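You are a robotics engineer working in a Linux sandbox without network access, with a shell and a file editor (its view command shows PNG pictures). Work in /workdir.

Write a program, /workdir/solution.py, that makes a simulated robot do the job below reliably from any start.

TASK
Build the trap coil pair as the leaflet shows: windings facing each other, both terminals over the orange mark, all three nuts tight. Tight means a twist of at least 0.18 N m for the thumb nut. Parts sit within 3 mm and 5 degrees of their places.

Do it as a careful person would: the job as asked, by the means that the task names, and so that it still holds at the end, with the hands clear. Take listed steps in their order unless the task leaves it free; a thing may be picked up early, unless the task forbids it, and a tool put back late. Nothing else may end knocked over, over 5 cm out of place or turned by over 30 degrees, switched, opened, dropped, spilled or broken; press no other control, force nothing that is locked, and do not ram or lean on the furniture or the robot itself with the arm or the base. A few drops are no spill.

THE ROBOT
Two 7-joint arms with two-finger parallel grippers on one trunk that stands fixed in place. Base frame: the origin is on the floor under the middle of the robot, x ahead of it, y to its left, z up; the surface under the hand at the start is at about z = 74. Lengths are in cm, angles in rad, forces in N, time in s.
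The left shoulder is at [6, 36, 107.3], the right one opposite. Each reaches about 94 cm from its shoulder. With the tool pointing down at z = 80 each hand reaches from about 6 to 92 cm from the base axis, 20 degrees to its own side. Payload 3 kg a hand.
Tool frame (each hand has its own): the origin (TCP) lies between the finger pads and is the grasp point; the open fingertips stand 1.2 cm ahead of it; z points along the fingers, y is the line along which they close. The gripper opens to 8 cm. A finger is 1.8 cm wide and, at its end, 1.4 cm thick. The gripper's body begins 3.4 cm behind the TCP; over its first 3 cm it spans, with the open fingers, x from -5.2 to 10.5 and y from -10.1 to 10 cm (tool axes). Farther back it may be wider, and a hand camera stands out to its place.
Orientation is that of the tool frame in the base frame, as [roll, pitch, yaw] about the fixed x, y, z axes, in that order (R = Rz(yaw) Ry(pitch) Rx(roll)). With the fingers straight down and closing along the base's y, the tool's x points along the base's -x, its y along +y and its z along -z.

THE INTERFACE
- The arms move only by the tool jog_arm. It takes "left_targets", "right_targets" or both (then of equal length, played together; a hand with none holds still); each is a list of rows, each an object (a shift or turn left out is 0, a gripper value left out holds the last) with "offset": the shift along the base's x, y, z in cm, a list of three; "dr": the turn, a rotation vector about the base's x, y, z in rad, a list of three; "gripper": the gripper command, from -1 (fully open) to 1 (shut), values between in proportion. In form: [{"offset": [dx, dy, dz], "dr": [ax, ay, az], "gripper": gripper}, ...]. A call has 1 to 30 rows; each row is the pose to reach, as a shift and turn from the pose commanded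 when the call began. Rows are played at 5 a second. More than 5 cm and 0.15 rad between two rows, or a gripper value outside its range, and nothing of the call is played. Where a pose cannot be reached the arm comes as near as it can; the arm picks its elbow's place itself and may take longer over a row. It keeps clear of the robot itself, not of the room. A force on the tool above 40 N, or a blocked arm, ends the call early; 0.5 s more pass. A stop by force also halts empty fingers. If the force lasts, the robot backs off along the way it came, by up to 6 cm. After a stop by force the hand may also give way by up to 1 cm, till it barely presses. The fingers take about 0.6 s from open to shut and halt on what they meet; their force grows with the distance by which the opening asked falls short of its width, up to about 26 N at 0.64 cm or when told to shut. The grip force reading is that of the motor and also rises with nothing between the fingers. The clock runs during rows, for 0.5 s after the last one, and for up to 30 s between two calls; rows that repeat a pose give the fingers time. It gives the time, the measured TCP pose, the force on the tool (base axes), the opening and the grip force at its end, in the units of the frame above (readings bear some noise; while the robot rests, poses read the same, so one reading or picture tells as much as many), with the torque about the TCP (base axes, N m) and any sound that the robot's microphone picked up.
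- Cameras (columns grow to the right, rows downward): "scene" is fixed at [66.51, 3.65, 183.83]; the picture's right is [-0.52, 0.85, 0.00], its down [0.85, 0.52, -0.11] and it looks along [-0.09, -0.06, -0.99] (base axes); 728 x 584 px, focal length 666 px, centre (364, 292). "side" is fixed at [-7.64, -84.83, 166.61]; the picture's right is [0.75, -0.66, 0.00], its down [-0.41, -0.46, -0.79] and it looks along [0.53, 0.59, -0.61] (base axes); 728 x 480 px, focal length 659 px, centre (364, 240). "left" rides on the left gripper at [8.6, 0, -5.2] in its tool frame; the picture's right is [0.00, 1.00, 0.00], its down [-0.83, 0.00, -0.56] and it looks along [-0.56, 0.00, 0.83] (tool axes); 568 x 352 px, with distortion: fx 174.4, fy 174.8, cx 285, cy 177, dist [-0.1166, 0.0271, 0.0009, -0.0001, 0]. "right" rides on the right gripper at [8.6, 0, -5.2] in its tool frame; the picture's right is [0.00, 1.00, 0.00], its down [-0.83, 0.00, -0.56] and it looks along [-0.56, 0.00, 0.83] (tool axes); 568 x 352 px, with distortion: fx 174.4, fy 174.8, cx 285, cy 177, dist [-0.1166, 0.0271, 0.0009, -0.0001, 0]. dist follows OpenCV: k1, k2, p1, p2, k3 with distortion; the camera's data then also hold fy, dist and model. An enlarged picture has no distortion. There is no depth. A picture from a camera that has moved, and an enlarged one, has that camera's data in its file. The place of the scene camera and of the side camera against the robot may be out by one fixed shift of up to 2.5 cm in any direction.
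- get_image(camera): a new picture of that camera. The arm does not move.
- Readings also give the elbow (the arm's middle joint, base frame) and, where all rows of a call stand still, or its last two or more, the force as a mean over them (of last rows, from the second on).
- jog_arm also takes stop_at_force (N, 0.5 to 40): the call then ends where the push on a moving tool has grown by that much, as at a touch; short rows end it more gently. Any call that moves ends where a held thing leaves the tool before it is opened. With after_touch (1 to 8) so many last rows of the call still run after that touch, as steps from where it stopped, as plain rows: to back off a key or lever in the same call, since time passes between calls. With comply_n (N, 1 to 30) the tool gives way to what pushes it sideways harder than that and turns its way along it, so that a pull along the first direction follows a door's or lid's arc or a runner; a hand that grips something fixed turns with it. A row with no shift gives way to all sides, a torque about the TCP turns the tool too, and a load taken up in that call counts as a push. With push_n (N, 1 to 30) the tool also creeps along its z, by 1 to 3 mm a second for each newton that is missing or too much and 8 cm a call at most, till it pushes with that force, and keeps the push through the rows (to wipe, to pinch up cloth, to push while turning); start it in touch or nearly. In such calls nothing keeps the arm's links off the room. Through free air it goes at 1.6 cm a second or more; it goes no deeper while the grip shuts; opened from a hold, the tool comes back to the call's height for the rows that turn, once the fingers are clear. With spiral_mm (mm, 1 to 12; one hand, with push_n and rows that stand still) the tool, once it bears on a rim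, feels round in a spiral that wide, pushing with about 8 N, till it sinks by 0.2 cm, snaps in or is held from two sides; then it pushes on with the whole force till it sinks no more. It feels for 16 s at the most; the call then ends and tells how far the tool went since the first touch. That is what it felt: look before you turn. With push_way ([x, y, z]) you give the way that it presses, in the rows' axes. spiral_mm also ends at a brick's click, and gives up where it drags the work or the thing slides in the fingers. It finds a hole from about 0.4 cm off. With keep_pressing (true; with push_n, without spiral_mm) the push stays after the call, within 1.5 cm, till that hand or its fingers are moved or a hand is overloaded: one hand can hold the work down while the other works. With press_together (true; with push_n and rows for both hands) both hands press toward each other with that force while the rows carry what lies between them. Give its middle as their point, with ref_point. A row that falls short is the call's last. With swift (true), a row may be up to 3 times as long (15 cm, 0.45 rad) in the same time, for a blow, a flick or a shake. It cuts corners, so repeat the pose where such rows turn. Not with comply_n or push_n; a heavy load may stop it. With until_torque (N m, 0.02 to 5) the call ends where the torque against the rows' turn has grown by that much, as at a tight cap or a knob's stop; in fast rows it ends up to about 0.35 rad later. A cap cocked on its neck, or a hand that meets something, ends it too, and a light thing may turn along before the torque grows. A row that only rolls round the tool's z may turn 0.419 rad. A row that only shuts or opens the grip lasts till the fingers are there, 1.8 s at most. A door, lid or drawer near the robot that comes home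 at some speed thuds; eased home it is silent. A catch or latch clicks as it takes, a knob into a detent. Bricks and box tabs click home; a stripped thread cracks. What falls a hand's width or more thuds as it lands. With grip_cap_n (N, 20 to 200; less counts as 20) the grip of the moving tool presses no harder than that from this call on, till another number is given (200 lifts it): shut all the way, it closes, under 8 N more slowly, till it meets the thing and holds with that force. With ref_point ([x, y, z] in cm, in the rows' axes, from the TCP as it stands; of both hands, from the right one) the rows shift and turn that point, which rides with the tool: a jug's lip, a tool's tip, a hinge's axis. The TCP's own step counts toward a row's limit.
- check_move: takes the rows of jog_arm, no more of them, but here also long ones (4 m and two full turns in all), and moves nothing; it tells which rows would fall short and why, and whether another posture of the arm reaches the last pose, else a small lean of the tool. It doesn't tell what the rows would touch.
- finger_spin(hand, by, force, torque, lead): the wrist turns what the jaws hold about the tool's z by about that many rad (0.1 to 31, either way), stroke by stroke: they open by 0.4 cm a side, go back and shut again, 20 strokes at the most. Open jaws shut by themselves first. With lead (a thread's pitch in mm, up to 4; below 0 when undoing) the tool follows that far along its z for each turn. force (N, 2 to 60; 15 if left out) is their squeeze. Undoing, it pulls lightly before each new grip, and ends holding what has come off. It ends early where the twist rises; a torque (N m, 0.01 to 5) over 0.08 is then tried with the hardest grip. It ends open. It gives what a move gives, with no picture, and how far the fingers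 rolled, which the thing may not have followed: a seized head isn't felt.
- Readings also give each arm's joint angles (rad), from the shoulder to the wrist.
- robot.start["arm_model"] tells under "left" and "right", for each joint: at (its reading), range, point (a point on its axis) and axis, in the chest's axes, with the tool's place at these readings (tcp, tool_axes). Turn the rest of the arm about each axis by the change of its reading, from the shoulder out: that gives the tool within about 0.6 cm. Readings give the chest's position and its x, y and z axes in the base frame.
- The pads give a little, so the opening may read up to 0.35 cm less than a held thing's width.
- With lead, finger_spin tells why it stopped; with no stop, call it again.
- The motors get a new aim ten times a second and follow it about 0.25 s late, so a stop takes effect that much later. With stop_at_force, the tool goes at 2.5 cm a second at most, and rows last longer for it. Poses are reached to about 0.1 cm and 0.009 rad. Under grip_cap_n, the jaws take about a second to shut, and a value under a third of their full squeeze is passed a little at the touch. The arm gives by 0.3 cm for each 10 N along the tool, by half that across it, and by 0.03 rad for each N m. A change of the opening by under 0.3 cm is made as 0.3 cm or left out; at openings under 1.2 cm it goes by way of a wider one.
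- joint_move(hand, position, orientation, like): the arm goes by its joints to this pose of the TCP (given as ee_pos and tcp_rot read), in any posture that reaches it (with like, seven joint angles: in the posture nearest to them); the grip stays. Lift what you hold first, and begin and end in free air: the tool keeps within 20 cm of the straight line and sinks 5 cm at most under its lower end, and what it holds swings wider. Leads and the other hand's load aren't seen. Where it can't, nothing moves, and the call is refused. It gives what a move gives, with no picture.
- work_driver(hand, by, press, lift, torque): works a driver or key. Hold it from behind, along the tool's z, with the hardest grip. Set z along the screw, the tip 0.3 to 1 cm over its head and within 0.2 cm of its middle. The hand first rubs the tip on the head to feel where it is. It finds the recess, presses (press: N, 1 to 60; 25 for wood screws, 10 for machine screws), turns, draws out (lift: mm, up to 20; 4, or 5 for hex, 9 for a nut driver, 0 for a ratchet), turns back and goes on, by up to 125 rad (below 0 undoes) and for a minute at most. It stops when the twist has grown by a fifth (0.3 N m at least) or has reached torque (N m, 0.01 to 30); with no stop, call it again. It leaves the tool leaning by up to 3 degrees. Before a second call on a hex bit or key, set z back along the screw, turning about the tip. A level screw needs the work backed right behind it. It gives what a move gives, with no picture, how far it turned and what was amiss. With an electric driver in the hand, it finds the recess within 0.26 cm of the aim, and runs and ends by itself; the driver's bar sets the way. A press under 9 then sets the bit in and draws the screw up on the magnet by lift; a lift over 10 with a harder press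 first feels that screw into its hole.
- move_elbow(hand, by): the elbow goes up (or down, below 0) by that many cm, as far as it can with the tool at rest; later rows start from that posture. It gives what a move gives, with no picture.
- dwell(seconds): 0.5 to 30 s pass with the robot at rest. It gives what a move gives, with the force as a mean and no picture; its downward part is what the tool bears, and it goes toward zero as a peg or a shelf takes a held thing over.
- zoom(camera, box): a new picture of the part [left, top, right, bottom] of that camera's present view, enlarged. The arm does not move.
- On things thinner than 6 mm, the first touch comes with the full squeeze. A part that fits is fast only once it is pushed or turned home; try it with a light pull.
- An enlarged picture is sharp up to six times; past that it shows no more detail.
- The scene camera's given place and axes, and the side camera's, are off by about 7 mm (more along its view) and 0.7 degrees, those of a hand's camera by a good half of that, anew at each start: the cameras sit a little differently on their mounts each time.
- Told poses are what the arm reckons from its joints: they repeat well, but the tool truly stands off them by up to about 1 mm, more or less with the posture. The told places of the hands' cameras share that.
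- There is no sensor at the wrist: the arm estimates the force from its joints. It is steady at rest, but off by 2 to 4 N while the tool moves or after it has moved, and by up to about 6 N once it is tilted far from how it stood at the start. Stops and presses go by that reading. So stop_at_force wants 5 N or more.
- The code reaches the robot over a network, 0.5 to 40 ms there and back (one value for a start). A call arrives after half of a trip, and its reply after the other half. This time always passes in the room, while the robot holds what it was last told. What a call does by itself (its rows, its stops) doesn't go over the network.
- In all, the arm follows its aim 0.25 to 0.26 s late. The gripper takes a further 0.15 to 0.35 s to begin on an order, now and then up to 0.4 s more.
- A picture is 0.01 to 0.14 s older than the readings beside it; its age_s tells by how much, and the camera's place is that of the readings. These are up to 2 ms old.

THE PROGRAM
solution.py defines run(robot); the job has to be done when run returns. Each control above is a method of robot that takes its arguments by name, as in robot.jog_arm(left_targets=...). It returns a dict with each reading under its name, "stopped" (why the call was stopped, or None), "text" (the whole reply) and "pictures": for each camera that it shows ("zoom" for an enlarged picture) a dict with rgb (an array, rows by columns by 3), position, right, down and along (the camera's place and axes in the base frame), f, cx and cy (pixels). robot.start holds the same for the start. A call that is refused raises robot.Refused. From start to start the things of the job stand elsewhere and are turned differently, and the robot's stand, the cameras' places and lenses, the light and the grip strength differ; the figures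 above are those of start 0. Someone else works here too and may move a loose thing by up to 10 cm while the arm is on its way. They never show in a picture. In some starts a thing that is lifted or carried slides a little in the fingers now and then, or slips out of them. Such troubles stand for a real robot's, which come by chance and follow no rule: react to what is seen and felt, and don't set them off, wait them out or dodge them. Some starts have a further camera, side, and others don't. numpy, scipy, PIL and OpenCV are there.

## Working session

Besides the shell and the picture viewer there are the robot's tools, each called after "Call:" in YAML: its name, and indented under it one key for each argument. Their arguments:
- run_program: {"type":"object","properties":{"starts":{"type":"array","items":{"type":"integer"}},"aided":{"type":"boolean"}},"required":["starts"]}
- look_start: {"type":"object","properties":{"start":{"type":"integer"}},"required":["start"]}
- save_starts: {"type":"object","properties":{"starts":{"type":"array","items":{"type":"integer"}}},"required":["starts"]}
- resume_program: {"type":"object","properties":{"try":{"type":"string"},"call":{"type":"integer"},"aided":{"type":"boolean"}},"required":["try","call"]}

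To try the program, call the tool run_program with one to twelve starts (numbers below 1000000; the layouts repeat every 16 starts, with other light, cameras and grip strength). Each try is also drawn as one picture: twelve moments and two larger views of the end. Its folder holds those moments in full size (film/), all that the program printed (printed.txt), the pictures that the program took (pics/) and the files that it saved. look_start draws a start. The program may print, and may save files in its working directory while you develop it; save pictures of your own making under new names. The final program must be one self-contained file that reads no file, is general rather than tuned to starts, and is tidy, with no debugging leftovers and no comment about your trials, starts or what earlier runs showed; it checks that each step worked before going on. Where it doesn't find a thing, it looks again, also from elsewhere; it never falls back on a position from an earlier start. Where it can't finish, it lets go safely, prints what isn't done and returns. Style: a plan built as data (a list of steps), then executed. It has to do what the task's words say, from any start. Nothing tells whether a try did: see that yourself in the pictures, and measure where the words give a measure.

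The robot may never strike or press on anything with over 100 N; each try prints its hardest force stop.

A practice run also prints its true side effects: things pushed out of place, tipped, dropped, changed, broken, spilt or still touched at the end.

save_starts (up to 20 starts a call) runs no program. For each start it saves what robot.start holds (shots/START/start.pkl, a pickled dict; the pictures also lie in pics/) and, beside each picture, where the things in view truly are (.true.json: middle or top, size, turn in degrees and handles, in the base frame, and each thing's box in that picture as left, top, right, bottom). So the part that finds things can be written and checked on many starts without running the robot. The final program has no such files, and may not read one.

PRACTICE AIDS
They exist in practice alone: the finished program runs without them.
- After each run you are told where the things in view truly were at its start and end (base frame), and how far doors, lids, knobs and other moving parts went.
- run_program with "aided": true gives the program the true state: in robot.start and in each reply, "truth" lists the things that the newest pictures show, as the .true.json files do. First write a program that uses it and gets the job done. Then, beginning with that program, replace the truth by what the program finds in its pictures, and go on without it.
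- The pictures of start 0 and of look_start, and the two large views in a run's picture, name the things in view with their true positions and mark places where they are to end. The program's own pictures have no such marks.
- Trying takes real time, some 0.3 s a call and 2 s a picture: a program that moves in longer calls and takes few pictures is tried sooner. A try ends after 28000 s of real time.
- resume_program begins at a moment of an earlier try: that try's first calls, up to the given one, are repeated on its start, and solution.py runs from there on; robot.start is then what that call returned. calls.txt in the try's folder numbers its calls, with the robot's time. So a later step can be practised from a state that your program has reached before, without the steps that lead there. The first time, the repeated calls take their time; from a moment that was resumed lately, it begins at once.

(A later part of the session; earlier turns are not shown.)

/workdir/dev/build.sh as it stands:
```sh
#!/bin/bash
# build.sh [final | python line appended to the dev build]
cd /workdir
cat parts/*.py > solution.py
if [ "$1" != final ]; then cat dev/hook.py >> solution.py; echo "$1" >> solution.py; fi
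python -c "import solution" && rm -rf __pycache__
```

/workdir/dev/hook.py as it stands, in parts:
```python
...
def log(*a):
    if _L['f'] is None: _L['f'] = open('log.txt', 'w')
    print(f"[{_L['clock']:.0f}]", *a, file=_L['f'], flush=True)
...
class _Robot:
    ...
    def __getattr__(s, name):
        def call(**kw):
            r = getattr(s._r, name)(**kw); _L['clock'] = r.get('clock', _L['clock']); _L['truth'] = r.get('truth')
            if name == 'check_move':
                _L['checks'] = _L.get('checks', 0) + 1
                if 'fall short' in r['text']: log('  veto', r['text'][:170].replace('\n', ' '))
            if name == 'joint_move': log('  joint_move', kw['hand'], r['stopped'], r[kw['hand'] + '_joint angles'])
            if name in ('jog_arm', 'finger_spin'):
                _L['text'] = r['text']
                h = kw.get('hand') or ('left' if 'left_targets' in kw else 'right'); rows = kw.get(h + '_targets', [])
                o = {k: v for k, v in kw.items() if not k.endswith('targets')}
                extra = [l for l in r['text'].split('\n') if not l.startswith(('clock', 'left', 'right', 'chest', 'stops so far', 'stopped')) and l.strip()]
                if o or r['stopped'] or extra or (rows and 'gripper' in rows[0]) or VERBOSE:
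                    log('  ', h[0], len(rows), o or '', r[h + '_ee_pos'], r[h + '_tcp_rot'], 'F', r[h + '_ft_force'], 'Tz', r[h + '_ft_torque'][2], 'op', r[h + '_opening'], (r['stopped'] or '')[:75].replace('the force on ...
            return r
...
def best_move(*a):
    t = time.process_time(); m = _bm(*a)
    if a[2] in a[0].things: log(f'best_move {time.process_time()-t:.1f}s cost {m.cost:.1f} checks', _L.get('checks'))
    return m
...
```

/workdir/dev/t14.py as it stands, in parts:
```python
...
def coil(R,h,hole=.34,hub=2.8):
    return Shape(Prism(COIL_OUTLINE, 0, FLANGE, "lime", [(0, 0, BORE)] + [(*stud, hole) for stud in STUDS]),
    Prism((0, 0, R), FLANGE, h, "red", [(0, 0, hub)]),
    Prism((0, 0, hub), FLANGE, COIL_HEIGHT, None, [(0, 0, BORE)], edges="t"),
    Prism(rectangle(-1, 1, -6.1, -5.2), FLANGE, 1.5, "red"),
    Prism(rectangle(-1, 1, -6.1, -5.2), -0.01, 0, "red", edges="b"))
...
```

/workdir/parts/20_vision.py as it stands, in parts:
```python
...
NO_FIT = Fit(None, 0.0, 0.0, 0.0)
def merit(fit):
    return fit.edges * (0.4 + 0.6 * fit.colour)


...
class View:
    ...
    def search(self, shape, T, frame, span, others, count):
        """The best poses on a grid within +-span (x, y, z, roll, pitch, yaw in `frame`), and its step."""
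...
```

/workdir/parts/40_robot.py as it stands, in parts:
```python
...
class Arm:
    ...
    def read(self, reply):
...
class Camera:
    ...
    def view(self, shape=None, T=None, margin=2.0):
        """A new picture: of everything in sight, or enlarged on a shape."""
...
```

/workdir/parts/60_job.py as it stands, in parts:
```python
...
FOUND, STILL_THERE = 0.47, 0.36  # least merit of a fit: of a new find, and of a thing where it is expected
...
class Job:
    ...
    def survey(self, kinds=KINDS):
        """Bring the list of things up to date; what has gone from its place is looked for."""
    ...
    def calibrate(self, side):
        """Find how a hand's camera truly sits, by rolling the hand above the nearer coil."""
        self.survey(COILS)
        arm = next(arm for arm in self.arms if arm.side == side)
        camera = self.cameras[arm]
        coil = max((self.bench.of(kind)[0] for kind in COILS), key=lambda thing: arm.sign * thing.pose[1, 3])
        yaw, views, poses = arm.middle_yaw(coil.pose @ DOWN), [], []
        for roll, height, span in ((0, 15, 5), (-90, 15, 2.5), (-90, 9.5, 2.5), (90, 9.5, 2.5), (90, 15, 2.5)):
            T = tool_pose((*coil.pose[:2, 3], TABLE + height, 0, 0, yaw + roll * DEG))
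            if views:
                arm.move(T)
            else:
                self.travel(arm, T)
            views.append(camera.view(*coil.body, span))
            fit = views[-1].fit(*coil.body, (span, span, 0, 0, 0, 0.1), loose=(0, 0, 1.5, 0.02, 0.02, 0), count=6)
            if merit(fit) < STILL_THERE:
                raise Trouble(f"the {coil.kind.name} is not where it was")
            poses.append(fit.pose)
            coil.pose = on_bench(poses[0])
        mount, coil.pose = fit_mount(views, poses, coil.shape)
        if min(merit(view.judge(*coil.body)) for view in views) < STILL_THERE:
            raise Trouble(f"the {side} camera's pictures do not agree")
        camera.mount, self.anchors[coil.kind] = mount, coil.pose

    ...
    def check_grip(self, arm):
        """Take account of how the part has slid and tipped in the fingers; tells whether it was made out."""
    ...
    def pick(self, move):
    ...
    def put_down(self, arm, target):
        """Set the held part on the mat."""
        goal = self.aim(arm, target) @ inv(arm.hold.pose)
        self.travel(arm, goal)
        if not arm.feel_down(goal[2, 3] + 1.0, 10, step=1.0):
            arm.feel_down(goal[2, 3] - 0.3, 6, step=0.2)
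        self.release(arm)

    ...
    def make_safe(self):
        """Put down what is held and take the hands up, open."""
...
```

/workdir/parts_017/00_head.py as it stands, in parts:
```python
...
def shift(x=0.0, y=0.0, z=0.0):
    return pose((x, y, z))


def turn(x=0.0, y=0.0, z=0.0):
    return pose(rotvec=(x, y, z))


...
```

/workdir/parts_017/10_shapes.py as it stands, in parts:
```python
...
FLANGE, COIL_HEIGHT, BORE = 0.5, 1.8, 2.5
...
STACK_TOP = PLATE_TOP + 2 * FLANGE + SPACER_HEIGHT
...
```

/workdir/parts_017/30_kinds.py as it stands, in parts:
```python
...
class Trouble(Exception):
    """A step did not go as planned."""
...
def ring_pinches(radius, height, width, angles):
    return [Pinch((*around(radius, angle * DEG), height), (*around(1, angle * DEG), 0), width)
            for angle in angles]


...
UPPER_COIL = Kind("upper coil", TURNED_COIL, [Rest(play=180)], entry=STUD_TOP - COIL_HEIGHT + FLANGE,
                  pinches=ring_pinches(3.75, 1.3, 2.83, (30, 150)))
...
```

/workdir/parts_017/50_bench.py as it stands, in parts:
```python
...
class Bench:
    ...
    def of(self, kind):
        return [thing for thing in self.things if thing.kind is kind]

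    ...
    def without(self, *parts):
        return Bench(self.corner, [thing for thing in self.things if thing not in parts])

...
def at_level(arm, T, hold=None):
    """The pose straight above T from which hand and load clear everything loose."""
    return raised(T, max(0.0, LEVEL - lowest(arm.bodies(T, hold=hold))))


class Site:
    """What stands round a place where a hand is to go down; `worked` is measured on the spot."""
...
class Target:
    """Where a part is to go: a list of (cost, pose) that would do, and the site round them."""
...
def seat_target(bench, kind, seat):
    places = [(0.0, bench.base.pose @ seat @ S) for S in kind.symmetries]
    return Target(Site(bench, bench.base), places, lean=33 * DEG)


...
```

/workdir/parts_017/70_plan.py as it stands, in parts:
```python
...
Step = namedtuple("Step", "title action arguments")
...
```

View /tmp/m.png

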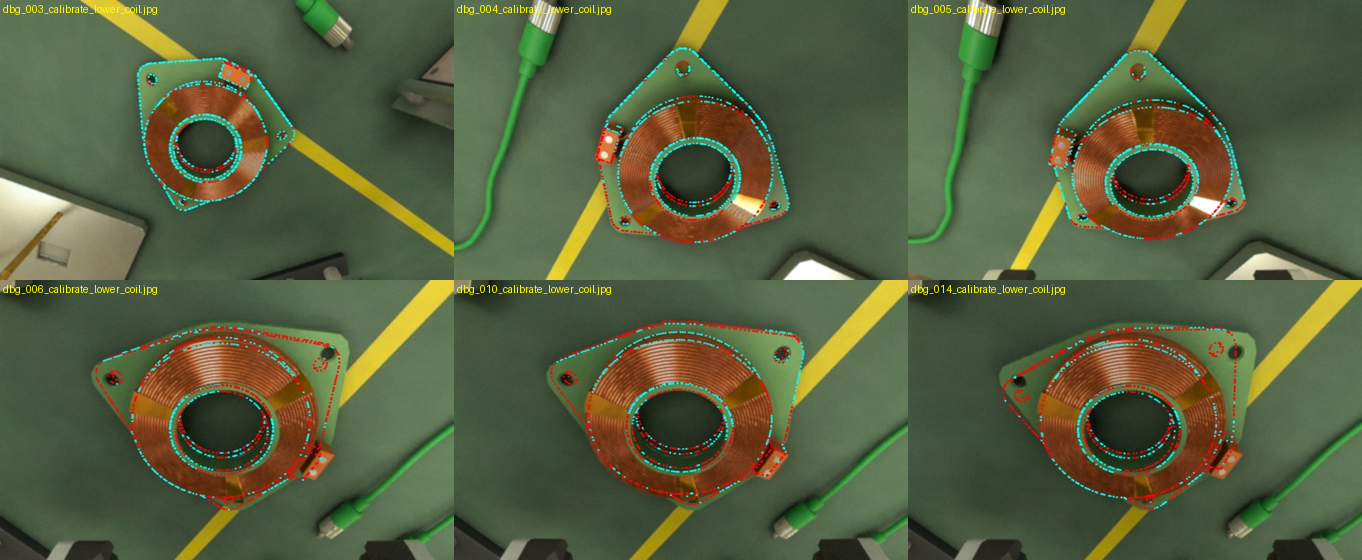

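```bash
cd /workdir && grep -h "grip change lower" runs/018*/log.txt | cut -c1-100 | head -20; python3 - <<'E'
def sub(f,a,b):
    s=open(f).read(); assert s.count(a)==1,(f,a,s.count(a)); open(f,'w').write(s.replace(a,b))
sub('parts/60_job.py','''            views.append(camera.view(*coil.body, span))
            fit = views[-1].fit(*coil.body, (span, span, 0, 0, 0, 0.1), loose=(0, 0, 1.5, 0.02, 0.02, 0), count=6)
            if merit(fit) < STILL_THERE:
                raise Trouble(f"the {coil.kind.name} is not where it was")
            poses.append(fit.pose)
''','''            view = camera.view(*coil.body, span)
            fit = view.fit(coil.shape, poses[0] if poses else coil.pose, (span, span, 0, 0, 0, 0.1),
                           loose=(0, 0, 1.5, 0, 0, 0), count=6)
            if fit is not NO_FIT:
                fit = max(fit, view.fit(coil.shape, fit.pose, (1, 1, 1.2, 0, 0, 0.05), loose=0.02), key=merit)
            if merit(fit) < STILL_THERE:
                raise Trouble(f"the {coil.kind.name} is not where it was")
            views.append(view)
            poses.append(fit.pose)
''')
sub('dev/hook.py',''''op', r[h + '_opening'],''',''''op', r[h + '_opening'], r[h + '_grasp_force'],''')
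E
cat > dev/exp3.py <<'E'
def exp(job, name, pinches):
    object.__setattr__(UPPER_COIL, 'pinches', pinches); bench = job.bench
    job.survey(); part = bench.of(UPPER_COIL)[0]
    move = best_move(bench, job.arms, part, seat_target(bench.without(part), UPPER_COIL, shift(z=STACK_TOP - COIL_HEIGHT)))
    log('EXP', name, move.cost)
    job.pick(move); arm = move.arm; top = at_level(arm, arm.tool, arm.hold)
    arm.move(top, step=2.5); job.check_grip(arm)
    for k in range(2):
        arm.move(shift(-6, -6) @ top @ turn(z=0.4), step=2.5); arm.move(top, step=2.5); job.check_grip(arm)
    job.robot.dwell(seconds=10); job.check_grip(arm)
    job.put_down(arm, Target(Site(bench), [(0.0, part.pose)]))
def _exp(job, *a):
    try: exp(job, *a)
    except Trouble as e: log('EXP trouble', e); job.make_safe()
_T = ring_pinches(4.3, 1.15, 3.83, (270,)); _M = ring_pinches(3.75, 1.3, 2.83, (30, 150)); _M2 = ring_pinches(3.75, 1.15, 2.83, (30, 150))
PLAN = PLAN[:3] + [Step(n, _exp, (n, p)) for n, p in (('terminal', _T), ('mid', _M), ('terminal', _T), ('midlow', _M2), ('terminal', _T))]
E
dev/build.sh "$(cat dev/exp3.py)"
```

```text
[110]   grip change lower coil True [0.01 0.01 0.02] [-0.3  1.   0.1] held [ 55.89 -12.22  86.87] tr
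[108]   grip change lower coil True [-0.   -0.01  0.07] [-0.4  1.3  0.4] held [ 54.28 -11.91  86.85]
[110]   grip change lower coil True [ 0.   -0.01 -0.  ] [-0.   0.1  0.1] held [67.36 -9.53 86.85] tr
[104]   grip change lower coil True [0.   0.   0.02] [-0.4  0.5 -0.2] held [70.28 -5.1  86.88] true 
[106]   grip change lower coil True [ 0.11 -0.02  0.08] [-0.4 -0.2  1.4] held [59.31 -1.27 86.89] tr
[107]   grip change lower coil True [ 0.01 -0.01  0.03] [-0.3  0.5  0.2] held [54.52 -9.02 86.93] tr
[113]   grip change lower coil True [-0.    0.    0.01] [ 0.  -0.1  0.1] held [57.33 -6.09 85.1 ] tr
[115]   grip change lower coil True [-0. -0.  0.] [ 0. -0. -0.] held [57.31 -6.07 85.07] true trap c
[120]   grip change lower coil True [-0.   -0.    0.01] [-0.   0.3 -0. ] held [60.35  3.82 86.89] tr
[104]   grip change lower coil True [-0.01  0.01  0.01] [ 0.   0.1 -0.1] held [ 63.15 -13.34  86.87]
[113]   grip change lower coil True [0.11 0.02 0.11] [ 1.2  0.2 -1.2] held [55.5  -8.32 86.87] true 
```

Call:
run_program:
  starts: [41,43,46,47]
  aided: true

```text
start 41: the program ran to its end; ended at 359 s after 217 calls; force stops 0; side effects: none; picture: runs/019_start41/film.png
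truly, at the start (base frame, cm): coil base middle [60.3, 2.6, 79.2], turned -66.0 degrees; trap coil middle [49.6, 30.4, 74.9], turned -97.0 degrees; science cell middle [45.2, 5.2, 76.8], turned 17.0 degrees; trap coil middle [54.0, -17.1, 74.9], turned 89.0 degrees; coil spacer middle [62.1, 26.7, 77.9], turned -71.0 degrees; coil spacer middle [63.7, 22.2, 77.9], turned -71.0 degrees; coil spacer middle [65.2, 17.6, 77.9], turned -71.0 degrees; thumb nut middle [46.1, -7.1, 74.7], turned 57.0 degrees; thumb nut middle [44.1, -23.5, 74.7], turned -93.0 degrees; thumb nut middle [68.5, -15.8, 74.7], turned -113.0 degrees; green plug middle [58.1, 40.2, 74.6], turned -90.0 degrees; spacer stand middle [63.7, 22.2, 75.1], turned -71.0 degrees; green patch lead middle [47.1, 43.5, 74.3]; green plug middle [58.1, 46.8, 74.6], turned -90.0 degrees; red plug middle [58.1, 54.2, 74.6], turned -90.0 degrees; red patch lead middle [47.1, 57.5, 74.3]
truly, at the end (base frame, cm): 
The coil pair is built.

start 43: the program ran to its end; ended at 380 s after 225 calls; force stops 0; side effects: none; picture: runs/019_start43/film.png
truly, at the start (base frame, cm): coil base middle [53.0, 5.6, 79.2], turned 5.0 degrees; trap coil middle [60.9, 23.7, 74.9], turned -170.0 degrees; science cell middle [70.9, 2.6, 76.8], turned -119.0 degrees; trap coil middle [66.0, -21.4, 74.9], turned 72.0 degrees; coil spacer middle [81.2, 18.9, 77.9], turned -121.0 degrees; coil spacer middle [78.8, 14.8, 77.9], turned -121.0 degrees; coil spacer middle [76.3, 10.6, 77.9], turned -121.0 degrees; thumb nut middle [66.1, -4.5, 74.7], turned -167.0 degrees; thumb nut middle [80.4, -12.1, 74.7], turned -105.0 degrees; thumb nut middle [53.5, -15.6, 74.7], turned -159.0 degrees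; green patch lead middle [52.1, 38.5, 74.3]; green plug middle [63.1, 35.2, 74.6], turned -90.0 degrees; green plug middle [63.1, 41.8, 74.6], turned -90.0 degrees; red patch lead middle [52.1, 52.5, 74.3]; red plug middle [63.1, 49.2, 74.6], turned -90.0 degrees
truly, at the end (base frame, cm): 
The coil pair is built.

start 46: the program ran to its end; ended at 382 s after 229 calls; force stops 0; side effects: none; picture: runs/019_start46/film.png
truly, at the start (base frame, cm): coil base middle [66.3, -10.9, 79.2], turned 0.0 degrees; trap coil middle [61.5, 11.4, 74.9], turned 18.0 degrees; science cell middle [48.2, -16.5, 76.8], turned 92.0 degrees; trap coil middle [59.6, -28.2, 74.9], turned 95.0 degrees; coil spacer middle [77.2, 9.9, 77.9], turned -104.0 degrees; coil spacer middle [76.0, 5.3, 77.9], turned -104.0 degrees; coil spacer middle [74.8, 0.6, 77.9], turned -104.0 degrees; thumb nut middle [76.2, -31.9, 74.7], turned 141.0 degrees; thumb nut middle [78.9, -12.4, 74.7], turned 20.0 degrees; thumb nut middle [47.7, -21.3, 74.7], turned 83.0 degrees; green plug middle [63.1, 30.2, 74.6], turned -90.0 degrees; green plug middle [63.1, 36.8, 74.6], turned -90.0 degrees; green patch lead middle [52.1, 33.5, 74.3]; spacer stand middle [76.0, 5.3, 75.1], turned -104.0 degrees; red plug middle [63.1, 44.2, 74.6], turned -90.0 degrees; red plug middle [63.1, 50.8, 74.6], turned -90.0 degrees
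truly, at the end (base frame, cm): coil base middle [66.3, -10.9, 79.2], turned 0.0 degrees; trap coil middle [61.5, 11.4, 74.9], turned 18.0 degrees; science cell middle [48.2, -16.5, 76.8], turned 92.0 degrees; trap coil middle [59.2, -28.1, 74.9], turned 95.0 degrees; coil spacer middle [77.2, 9.9, 77.9], turned -104.0 degrees; coil spacer middle [76.0, 5.3, 77.9], turned -104.0 degrees; coil spacer middle [74.8, 0.6, 77.9], turned -104.0 degrees; thumb nut middle [76.2, -31.9, 74.7], turned 141.0 degrees; thumb nut middle [78.9, -12.4, 74.7], turned 20.0 degrees; thumb nut middle [47.7, -21.3, 74.7], turned 83.0 degrees; red patch lead middle [52.1, 47.5, 74.3]; green patch lead middle [52.1, 33.5, 74.3]; red plug middle [63.1, 50.8, 74.6], turned -90.0 degrees; red plug middle [63.1, 44.2, 74.6], turned -90.0 degrees; green plug middle [63.1, 36.8, 74.6], turned -90.0 degrees; spacer stand middle [76.0, 5.3, 75.1], turned -104.0 degrees
The coil pair is built.

start 47: the program ran to its end; ended at 370 s after 230 calls; force stops 0; side effects: none; picture: runs/019_start47/film.png
truly, at the start (base frame, cm): coil base middle [59.3, -7.8, 79.2], turned -33.0 degrees; trap coil middle [48.5, 17.4, 74.9], turned 32.0 degrees; science cell middle [39.8, -3.9, 76.8], turned -90.0 degrees; trap coil middle [53.1, -27.5, 74.9], turned 99.0 degrees; coil spacer middle [65.0, 22.5, 77.9], turned -89.0 degrees; coil spacer middle [65.1, 17.7, 77.9], turned -89.0 degrees; coil spacer middle [65.1, 12.9, 77.9], turned -89.0 degrees; thumb nut middle [64.5, 7.2, 74.7], turned -102.0 degrees; thumb nut middle [66.7, -24.3, 74.7], turned 11.0 degrees; thumb nut middle [74.4, -23.6, 74.7], turned 49.0 degrees; spacer stand middle [65.1, 17.7, 75.1], turned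 -89.0 degrees; green plug middle [58.1, 30.2, 74.6], turned -90.0 degrees; green plug middle [58.1, 36.8, 74.6], turned -90.0 degrees; green patch lead middle [47.1, 33.5, 74.3]; red plug middle [58.1, 44.2, 74.6], turned -90.0 degrees
truly, at the end (base frame, cm): coil base middle [59.3, -7.8, 79.2], turned -33.0 degrees; trap coil middle [48.5, 17.4, 74.9], turned 32.0 degrees; science cell middle [39.8, -3.9, 76.8], turned -90.0 degrees; trap coil middle [53.1, -27.4, 74.9], turned 99.0 degrees; coil spacer middle [65.0, 22.5, 77.9], turned -89.0 degrees; coil spacer middle [65.1, 17.7, 77.9], turned -89.0 degrees; coil spacer middle [65.1, 12.9, 77.9], turned -89.0 degrees; thumb nut middle [64.5, 7.2, 74.7], turned -102.0 degrees; thumb nut middle [66.7, -24.3, 74.7], turned 11.0 degrees; thumb nut middle [74.4, -23.6, 74.7], turned 49.0 degrees; red patch lead middle [47.1, 47.5, 74.3]; red plug middle [58.1, 50.8, 74.6], turned -90.0 degrees; red plug middle [58.1, 44.2, 74.6], turned -90.0 degrees; green patch lead middle [47.1, 33.5, 74.3]; green plug middle [58.1, 36.8, 74.6], turned -90.0 degrees; green plug middle [58.1, 30.2, 74.6], turned -90.0 degrees
The coil pair is built.
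```

```bash
cd /workdir && for s in 41 43 46 47; do echo "-- $s"; grep -h "EXP\|grip change\|SLIP [a-z]* coil\|TROUBLE\|mount\| r 2  .* op [23]\.[789]" runs/019_start$s/log.txt | sed -e 's/held.*true trap coil//' -e 's/r 2 .* op/op/' -e 's/grip change upper coil//' | cut -c1-110; done; grep calibrate_ runs/019_start43/log.txt | cut -c1-170 | head -10
```

```text
-- 41
[27] mount [ 0.05  0.18 -0.18] [-0.36  0.11  0.12] [49.17 30.51 74.  ] [  0.    0.  -96.8]
[54] mount [-0.08 -0.37  0.41] [0.22 0.08 0.04] [ 53.39 -17.18  74.  ] [  0.    0.  -91.6]
[62] EXP terminal 0.38888838513328683
[88]    op 3.85 26.3    
[92]    True [-0.01  0.   -0.  ] [-0.1  0.   0. ]  [53.9, -17.2, 86.9] y88.0 t179
[96]    True [-0. -0.  0.] [ 0.  0. -0.]  [53.8, -17.2, 86.9] y88.0 t180
[101]    True [-0.    0.05  0.82] [-4.6 -0.   0.1]  [53.8, -17.1, 86.1] y89.0 t175
[112]    True [0. 0. 0.] [ 0.  0. -0.]  [53.8, -17.1, 86.1] y88.0 t175
[133] EXP mid 0.37705553319312374
[153]    op 2.84 26.0    
[158]    True [-0.   -0.01  0.15] [1.7 0.1 0. ]  [54.0, -17.2, 86.8] y89.0 t178
[162]    True [-0.  0.  0.] [-0. -0.  0.]  [53.9, -17.1, 86.7] y89.0 t178
[166]    True [0. 0. 0.] [-0. -0.  0.]  [54.0, -17.1, 86.8] y88.0 t178
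[177]    True [0. 0. 0.] [-0. -0.  0.]  [54.0, -17.1, 86.8] y88.0 t178
[189]    op 3.92 0.0    
[197] EXP terminal 0.3888872161243102
[220]    op 3.85 25.6    
[224]    True [-0.  0. -0.] [-0. -0. -0.]  [53.9, -17.2, 87.0] y88.0 t180
[229]    True [-0.    0.03  0.37] [-2.9 -0.1  0.1]  [53.9, -17.2, 86.6] y88.0 t177
[233]    True [-0.  0.  0.] [-0.  0.  0.]  [53.9, -17.3, 86.6] y88.0 t177
[244]    True [-0.  0. -0.] [ 0. -0. -0.]  [53.8, -17.3, 86.5] y88.0 t177
[265] EXP midlow 0.3770690774788738
[284]    op 2.84 26.2    
[289]    True [-0.02  0.01  0.06] [ 0.7 -0.2  0.1]  [53.9, -17.1, 86.8] y88.0 t179
[293]    True [-0.    0.01  0.  ] [-0. -0. -0.]  [53.9, -17.0, 86.9] y88.0 t179
[297]    True [ 0.   -0.01  0.  ] [-0.1 -0.   0. ]  [54.0, -17.0, 86.8] y88.0 t179
[308]    True [ 0.  0. -0.] [ 0. -0.  0.]  [54.0, -17.0, 86.9] y88.0 t179
[321]    op 3.92 0.1    
[329] EXP terminal 0.3888576079502864
[350]    op 3.85 25.6    
[354] SLIP upper coil tool [ 48.97 -16.96  83.53   0.     0.01   4.68] since grip 3.7 from [ 48.99 -16.94  75.
[356] EXP trouble the upper coil slipped out of the right hand
-- 43
[27] mount [-0.25 -0.01  1.07] [ 0.11  0.06 -0.11] [60.81 24.21 74.  ] [   0.     0.  -169.6]
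[52] mount [0.15 0.46 0.39] [ 0.08  0.05 -0.11] [ 65.53 -21.18  74.  ] [   0.     0.  -107.5]
[60] EXP terminal 0.6069666992684222
[88]    op 3.87 38.7    
[92]    True [-0.06 -0.01  0.01] [-0.2 -0.2 -0.5]  [66.0, -21.3, 86.9] y73.0 t180
[96]    True [ 0. -0.  0.] [-0. -0.  0.]  [65.9, -21.3, 86.9] y73.0 t180
[100]    True [ 0.  0. -0.] [-0. -0. -0.]  [65.9, -21.4, 86.9] y73.0 t180
[111]    True [-0. -0.  0.] [ 0.  0. -0.]  [65.9, -21.4, 86.9] y73.0 t180
[132] EXP mid 0.4220697859162199
[152]    op 2.82 38.8    
[156]    True [ 0. -0.  0.] [-0. -0. -0.]  [66.1, -21.3, 86.9] y73.0 t180
[160]    True [ 0. -0. -0.] [-0.  0. -0.]  [66.1, -21.3, 86.9] y72.0 t180
[164]    True [0. 0. 0.] [-0. -0. -0.]  [66.1, -21.3, 86.8] y72.0 t179
[175]    True [-0.01  0.    0.01] [ 0.1 -0.1  0. ]  [66.1, -21.3, 86.9] y72.0 t179
[188]    op 3.9 0.0    
[196] EXP terminal 0.6068720922842213
[217]    op 3.84 38.9    
[221]    True [-0.  0.  0.] [-0. -0. -0.]  [66.0, -21.3, 86.9] y73.0 t180
[225]    True [-0.  0.  0.] [ 0. -0.  0.]  [66.0, -21.3, 86.9] y73.0 t180
[229]    True [-0.    0.01 -0.02] [-0.2 -0.1 -0.1]  [66.0, -21.4, 86.9] y72.0 t180
[240]    True [-0. -0.  0.] [-0. -0.  0.]  [66.0, -21.4, 86.9] y72.0 t180
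[259] EXP midlow 0.4222547020143177
[279]    op 2.82 38.6    
[284]    True [-0.01  0.01  0.02] [ 0.2 -0.   0.1]  [66.1, -21.2, 86.9] y73.0 t180
[288]    True [0. 0. 0.] [-0.  0. -0.]  [66.1, -21.2, 86.9] y72.0 t179
[292]    True [0. 0. 0.] [-0. -0.  0.]  [66.0, -21.2, 86.9] y73.0 t179
[303]    True [0. 0. 0.] [-0. -0.  0.]  [66.0, -21.2, 86.9] y73.0 t179
[314]    op 3.93 0.0    
[321] EXP terminal 0.6071728088069897
[341]    op 3.84 38.7    
[346]    True [-0.   -0.01 -0.01] [-0.  -0.2 -0.1]  [66.0, -21.3, 86.9] y73.0 t180
[350]    True [-0.  0.  0.] [-0. -0.  0.]  [65.9, -21.2, 87.0] y73.0 t180
[354]    True [-0. -0.  0.] [-0. -0.  0.]  [65.9, -21.3, 86.9] y73.0 t180
[365]    True [-0. -0.  0.] [-0. -0.  0.]  [65.9, -21.3, 86.9] y73.0 t180
-- 46
[27] mount [-0.37  0.27 -0.36] [-0.01  0.06 -0.14] [61.64 10.9  74.  ] [ 0.   0.  18.4]
[52] mount [0.11 0.19 0.22] [-0.15 -0.09 -0.07] [ 59.16 -28.19  74.  ] [  0.    0.  -85.3]
[60] EXP terminal 0.7524828814890432
[88]    op 3.83 45.1    
[93]    True [-0.01 -0.01  0.02] [-0.1 -0.2 -0. ]  [59.6, -28.2, 86.8] y95.0 t180
[97]    True [-0.  0.  0.] [-0.  0. -0.]  [59.6, -28.2, 87.0] y94.0 t180
[101]    True [-0. -0.  0.] [-0. -0.  0.]  [59.6, -28.2, 86.9] y95.0 t180
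[112]    True [0. 0. 0.] [-0. -0.  0.]  [59.6, -28.2, 86.9] y95.0 t180
[131] EXP mid 0.3886743070296378
[152]    op 2.81 45.0    
[156]    True [-0.02  0.01 -0.01] [ 0.  -0.2  0.2]  [59.5, -28.2, 86.9] y95.0 t180
[161]    True [-0.  0.  0.] [0.1 0.  0. ]  [59.5, -28.2, 86.9] y94.0 t180
[165]    True [-0.  0.  0.] [-0. -0.  0.]  [59.5, -28.2, 87.0] y95.0 t180
[176]    True [ 0. -0. -0.] [-0.  0.  0.]  [59.5, -28.2, 86.9] y95.0 t180
[187]    op 3.89 0.2    
[195] EXP terminal 0.7532632487613774
[218]    op 3.83 45.0    
[223]    True [-0.01 -0.01  0.02] [-0.  -0.2 -0. ]  [59.3, -28.2, 86.9] y95.0 t180
[227]    True [-0.  0.  0.] [-0. -0. -0.]  [59.3, -28.2, 87.0] y94.0 t180
[231]    True [0. 0. 0.] [ 0. -0. -0.]  [59.4, -28.2, 86.9] y94.0 t180
[242]    True [-0.  0. -0.] [-0.  0. -0.]  [59.4, -28.2, 86.9] y94.0 t180
[260] EXP midlow 0.38860329579628683
[279]    op 2.81 45.7    
[284]    True [-0.02  0.   -0.  ] [-0.2 -0.2  0.3]  [59.3, -28.0, 86.9] y94.0 t180
[288]    True [-0.  0.  0.] [-0. -0. -0.]  [59.4, -28.0, 86.9] y94.0 t180
[292]    True [-0.    0.    0.01] [ 0.3  0.  -0. ]  [59.4, -28.0, 86.9] y94.0 t180
[303]    True [ 0. -0. -0.] [-0.  0.  0.]  [59.4, -28.0, 86.9] y94.0 t180
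[315]    op 3.89 0.0    
[322] EXP terminal 0.7530216717396025
[345]    op 3.83 45.1    
[349]    True [-0.   -0.01  0.02] [-0.1 -0.2  0. ]  [59.2, -28.1, 86.9] y95.0 t180
[353]    True [-0.  0.  0.] [-0.  0. -0.]  [59.1, -28.1, 86.9] y95.0 t180
[358]    True [-0. -0.  0.] [-0. -0. -0.]  [59.2, -28.1, 86.9] y95.0 t180
[368]    True [0. 0. 0.] [-0.  0. -0.]  [59.1, -28.1, 86.9] y95.0 t180
-- 47
[27] mount [ 0.32 -0.   -0.33] [-0.41 -0.2  -0.15] [48.74 17.   74.  ] [ 0.   0.  31.5]
[52] mount [-0.4  -0.11  0.19] [0.13 0.45 0.06] [ 52.57 -27.55  74.  ] [  0.   0. -81.]
[76] EXP terminal 0.4615489611393332
[95]    op 3.86 21.8    
[99] SLIP upper coil tool [ 48.37 -28.21  86.46   0.    -0.     4.87] since grip 4.0 from [ 48.33 -28.13  75.4
[101] EXP trouble the upper coil slipped out of the right hand
[106] EXP mid 0.37398049635215636
[128]    op 2.83 21.7    
[132]    True [-0.   -0.01  0.03] [ 0.2 -0.1  0.2]  [53.1, -27.5, 86.9] y98.0 t179
[136]    True [-0.  0. -0.] [ 0. -0. -0.]  [53.2, -27.5, 86.9] y99.0 t179
[140]    True [-0.  0.  0.] [-0.  0. -0.]  [53.2, -27.5, 86.9] y98.0 t179
[151]    True [-0.  0.  0.] [-0.  0. -0.]  [53.2, -27.5, 86.9] y98.0 t179
[163]    op 3.92 0.0    
[172] EXP terminal 0.461886323383244
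[194]    op 3.84 21.9    
[199]    True [-0.01  0.    0.  ] [-0.1 -0.1  0.1]  [53.1, -27.5, 87.0] y99.0 t179
[203]    True [-0. -0.  0.] [-0. -0.  0.]  [53.1, -27.5, 86.9] y99.0 t179
[207]    True [-0.01  0.    0.  ] [-0.1 -0.   0. ]  [53.1, -27.5, 86.9] y99.0 t179
[218]    True [0. 0. 0.] [-0. -0. -0.]  [53.1, -27.5, 86.9] y99.0 t179
[240] EXP midlow 0.37397943706287234
[262]    op 2.83 21.9    
[266]    True [-0.   -0.    0.01] [ 0.1 -0.   0.1]  [53.2, -27.5, 86.9] y98.0 t179
[270]    True [-0.  0. -0.] [ 0. -0. -0.]  [53.3, -27.5, 86.9] y98.0 t179
[274]    True [-0.   -0.    0.01] [0.1 0.  0. ]  [53.3, -27.5, 86.9] y98.0 t179
[285]    True [-0.  0. -0.] [-0.  0. -0.]  [53.3, -27.5, 86.9] y98.0 t179
[298]    op 3.93 0.1    
[306] EXP terminal 0.4614963802906123
[329]    op 3.86 22.1    
[334]    True [-0.05 -0.    0.05] [-0.3 -1.1 -0.3]  [53.1, -27.4, 86.8] y100.0 t179
[338]    True [-0. -0.  0.] [-0. -0.  0.]  [53.2, -27.4, 86.8] y99.0 t179
[342]    True [-0.  0.  0.] [0. 0. 0.]  [53.1, -27.3, 86.8] y100.0 t179
[353]    True [ 0. -0. -0.] [-0. -0.  0.]  [53.1, -27.3, 86.8] y100.0 t179
[10]  fit 003_calibrate_lower_coil [60.71 24.82 74.93] [   0.     0.  -169.7] d[-1.34  0.74  0.93] r[ 0.   0.  -0.3] e0.82 c0.79 s1.00 m0.72 0.4s
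[10]  fit 004_calibrate_lower_coil [60.71 24.83 74.94] [  -0.4    0.4 -169.6] d[-0.    0.01  0.01] r[ 0.4 -0.3  0.1] e0.82 c0.79 s1.00 m0.72 0.3s
[15]  fit 005_calibrate_lower_coil [61.4  24.31 74.94] [   0.     0.  -169.6] d[ 0.69 -0.51  0.01] r[0.  0.  0.1] e0.79 c0.72 s1.00 m0.66 0.4s
[15]  fit 006_calibrate_lower_coil [61.4  24.31 74.95] [  -0.1    0.3 -169.6] d[0.01 0.   0.01] r[ 0.2 -0.2  0. ] e0.80 c0.72 s1.00 m0.66 0.3s
[17]  fit 007_calibrate_lower_coil [61.43 24.33 74.92] [   0.     0.  -169.7] d[ 0.72 -0.49 -0.01] r[0. 0. 0.] e0.78 c0.77 s1.00 m0.67 0.4s
[17]  fit 008_calibrate_lower_coil [61.44 24.34 74.92] [  -0.2    0.4 -169.6] d[0.01 0.01 0.  ] r[ 0.3 -0.4  0. ] e0.79 c0.77 s1.00 m0.68 0.3s
[25]  fit 009_calibrate_lower_coil [60.21 24.12 74.91] [   0.    0. -170.] d[-0.5  -0.71 -0.02] r[ 0.   0.  -0.3] e0.66 c0.86 s1.00 m0.61 0.5s
[25]  fit 010_calibrate_lower_coil [60.2  24.12 74.92] [  -0.3   -0.4 -169.6] d[-0.01 -0.    0.  ] r[0.3 0.5 0.5] e0.70 c0.86 s1.00 m0.64 0.3s
[27]  fit 011_calibrate_lower_coil [60.2  24.1  74.89] [   0.     0.  -169.8] d[-0.5  -0.72 -0.04] r[ 0.   0.  -0.1] e0.77 c0.85 s1.00 m0.70 0.4s
[27]  fit 012_calibrate_lower_coil [60.2 24.1 74.9] [  -0.2   -0.3 -169.7] d[-0.01 -0.    0.01] r[0.1 0.3 0.1] e0.77 c0.85 s1.00 m0.70 0.3s
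```

```bash
cd /workdir
python3 - <<'E'
import re,glob,numpy as np,collections
D=collections.defaultdict(list)
for f in glob.glob('/workdir/runs/018*/log.txt'):
    L=open(f).read().split('\n')
    for i,l in enumerate(L):
        m=re.search(r'fit \d+_fit_in_hand_(\w+) .* d\[(.*?)\] r\[(.*?)\].* m([\d.]+)',l)
        if m and 'grip change' not in L[i+1]: D[m[1]].append([*map(float,m[2].split()),*map(float,m[3].split()),float(m[4])])
for k,v in D.items():
    v=np.array(v); print(k,len(v),'rms',np.sqrt((v[:,:6]**2).mean(0)).round(2),'max',abs(v[:,:6]).max(0),'meanz',v[:,2].mean().round(2),'merit',v[:,6].min())
M=collections.defaultdict(list)
for f in glob.glob('/workdir/runs/01[78]*/log.txt'):
    L=open(f).read().split('\n')
    for i,l in enumerate(L):
        m=re.search(r'fit \d+_(measure|height_over_seat|confirm)_(\w+) .* m([\d.]+)',l)
        if m and not (m[2]=='nut' and m[1]=='measure' and ('90.' in l or '180.' in l)): M[m[1],m[2]].append(float(m[3]))
for k,v in sorted(M.items()): print(k,len(v),np.percentile(v,[0,2,10,50,100]).round(2))
E
```

```text
lower_coil 9 rms [0.02 0.01 0.02 0.16 0.23 0.17] max [0.04 0.02 0.04 0.3  0.4  0.4 ] meanz 0.02 merit 0.62
cell 9 rms [0.03 0.05 0.05 0.47 0.23 0.  ] max [0.04 0.08 0.11 0.8  0.4  0.  ] meanz -0.03 merit 0.64
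spacer 27 rms [0.04 0.05 0.05 0.3  0.25 0.  ] max [0.08 0.09 0.1  0.6  0.6  0.  ] meanz 0.04 merit 0.43
upper_coil 14 rms [0.01 0.02 0.03 0.14 0.15 0.13] max [0.02 0.04 0.06 0.3  0.3  0.3 ] meanz 0.01 merit 0.67
nut 27 rms [0.05 0.07 0.04 0.2  0.16 0.  ] max [0.15 0.13 0.08 0.4  0.5  0.  ] meanz -0.02 merit 0.8
('confirm', 'assembly') 8 [0.48 0.48 0.5  0.52 0.55]
('confirm', 'cell') 1 [0.56 0.56 0.56 0.56 0.56]
('confirm', 'lower_coil') 14 [0.09 0.1  0.13 0.3  0.48]
('confirm', 'nut') 36 [0.3  0.3  0.31 0.45 0.56]
('confirm', 'upper_coil') 2 [0.44 0.44 0.44 0.45 0.47]
('height_over_seat', 'assembly') 235 [0.53 0.56 0.59 0.66 0.79]
('height_over_seat', 'cell') 15 [0.78 0.78 0.78 0.82 0.93]
('height_over_seat', 'lower_coil') 15 [0.58 0.59 0.61 0.64 0.71]
('height_over_seat', 'nut') 145 [0.7  0.77 0.81 0.86 0.94]
('height_over_seat', 'spacer') 45 [0.57 0.58 0.71 0.87 0.96]
('height_over_seat', 'upper_coil') 15 [0.71 0.71 0.72 0.75 0.8 ]
('measure', 'assembly') 137 [0.49 0.53 0.58 0.66 0.74]
('measure', 'cell') 42 [0.32 0.55 0.68 0.8  0.93]
('measure', 'lower_coil') 47 [0.02 0.48 0.62 0.69 0.76]
('measure', 'nut') 100 [0.03 0.6  0.82 0.88 0.94]
('measure', 'spacer') 92 [0.66 0.71 0.84 0.94 0.99]
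('measure', 'upper_coil') 60 [0.56 0.62 0.67 0.74 0.82]
```

```bash
cd /workdir; ls; wc -l parts/*.py; cat dev/build.sh
```

```text
dev
parts
parts_017
pics
runs
shots
solution.py
start0
tmp
   76 parts/00_head.py
  223 parts/10_shapes.py
  319 parts/20_vision.py
  103 parts/30_kinds.py
  191 parts/40_robot.py
  219 parts/50_bench.py
  410 parts/60_job.py
   51 parts/70_plan.py
 1592 total
#!/bin/bash
# build.sh [final | python line appended to the dev build]
cd /workdir
cat parts/*.py > solution.py
if [ "$1" != final ]; then cat dev/hook.py >> solution.py; echo "$1" >> solution.py; fi
python -c "import solution" && rm -rf __pycache__
```

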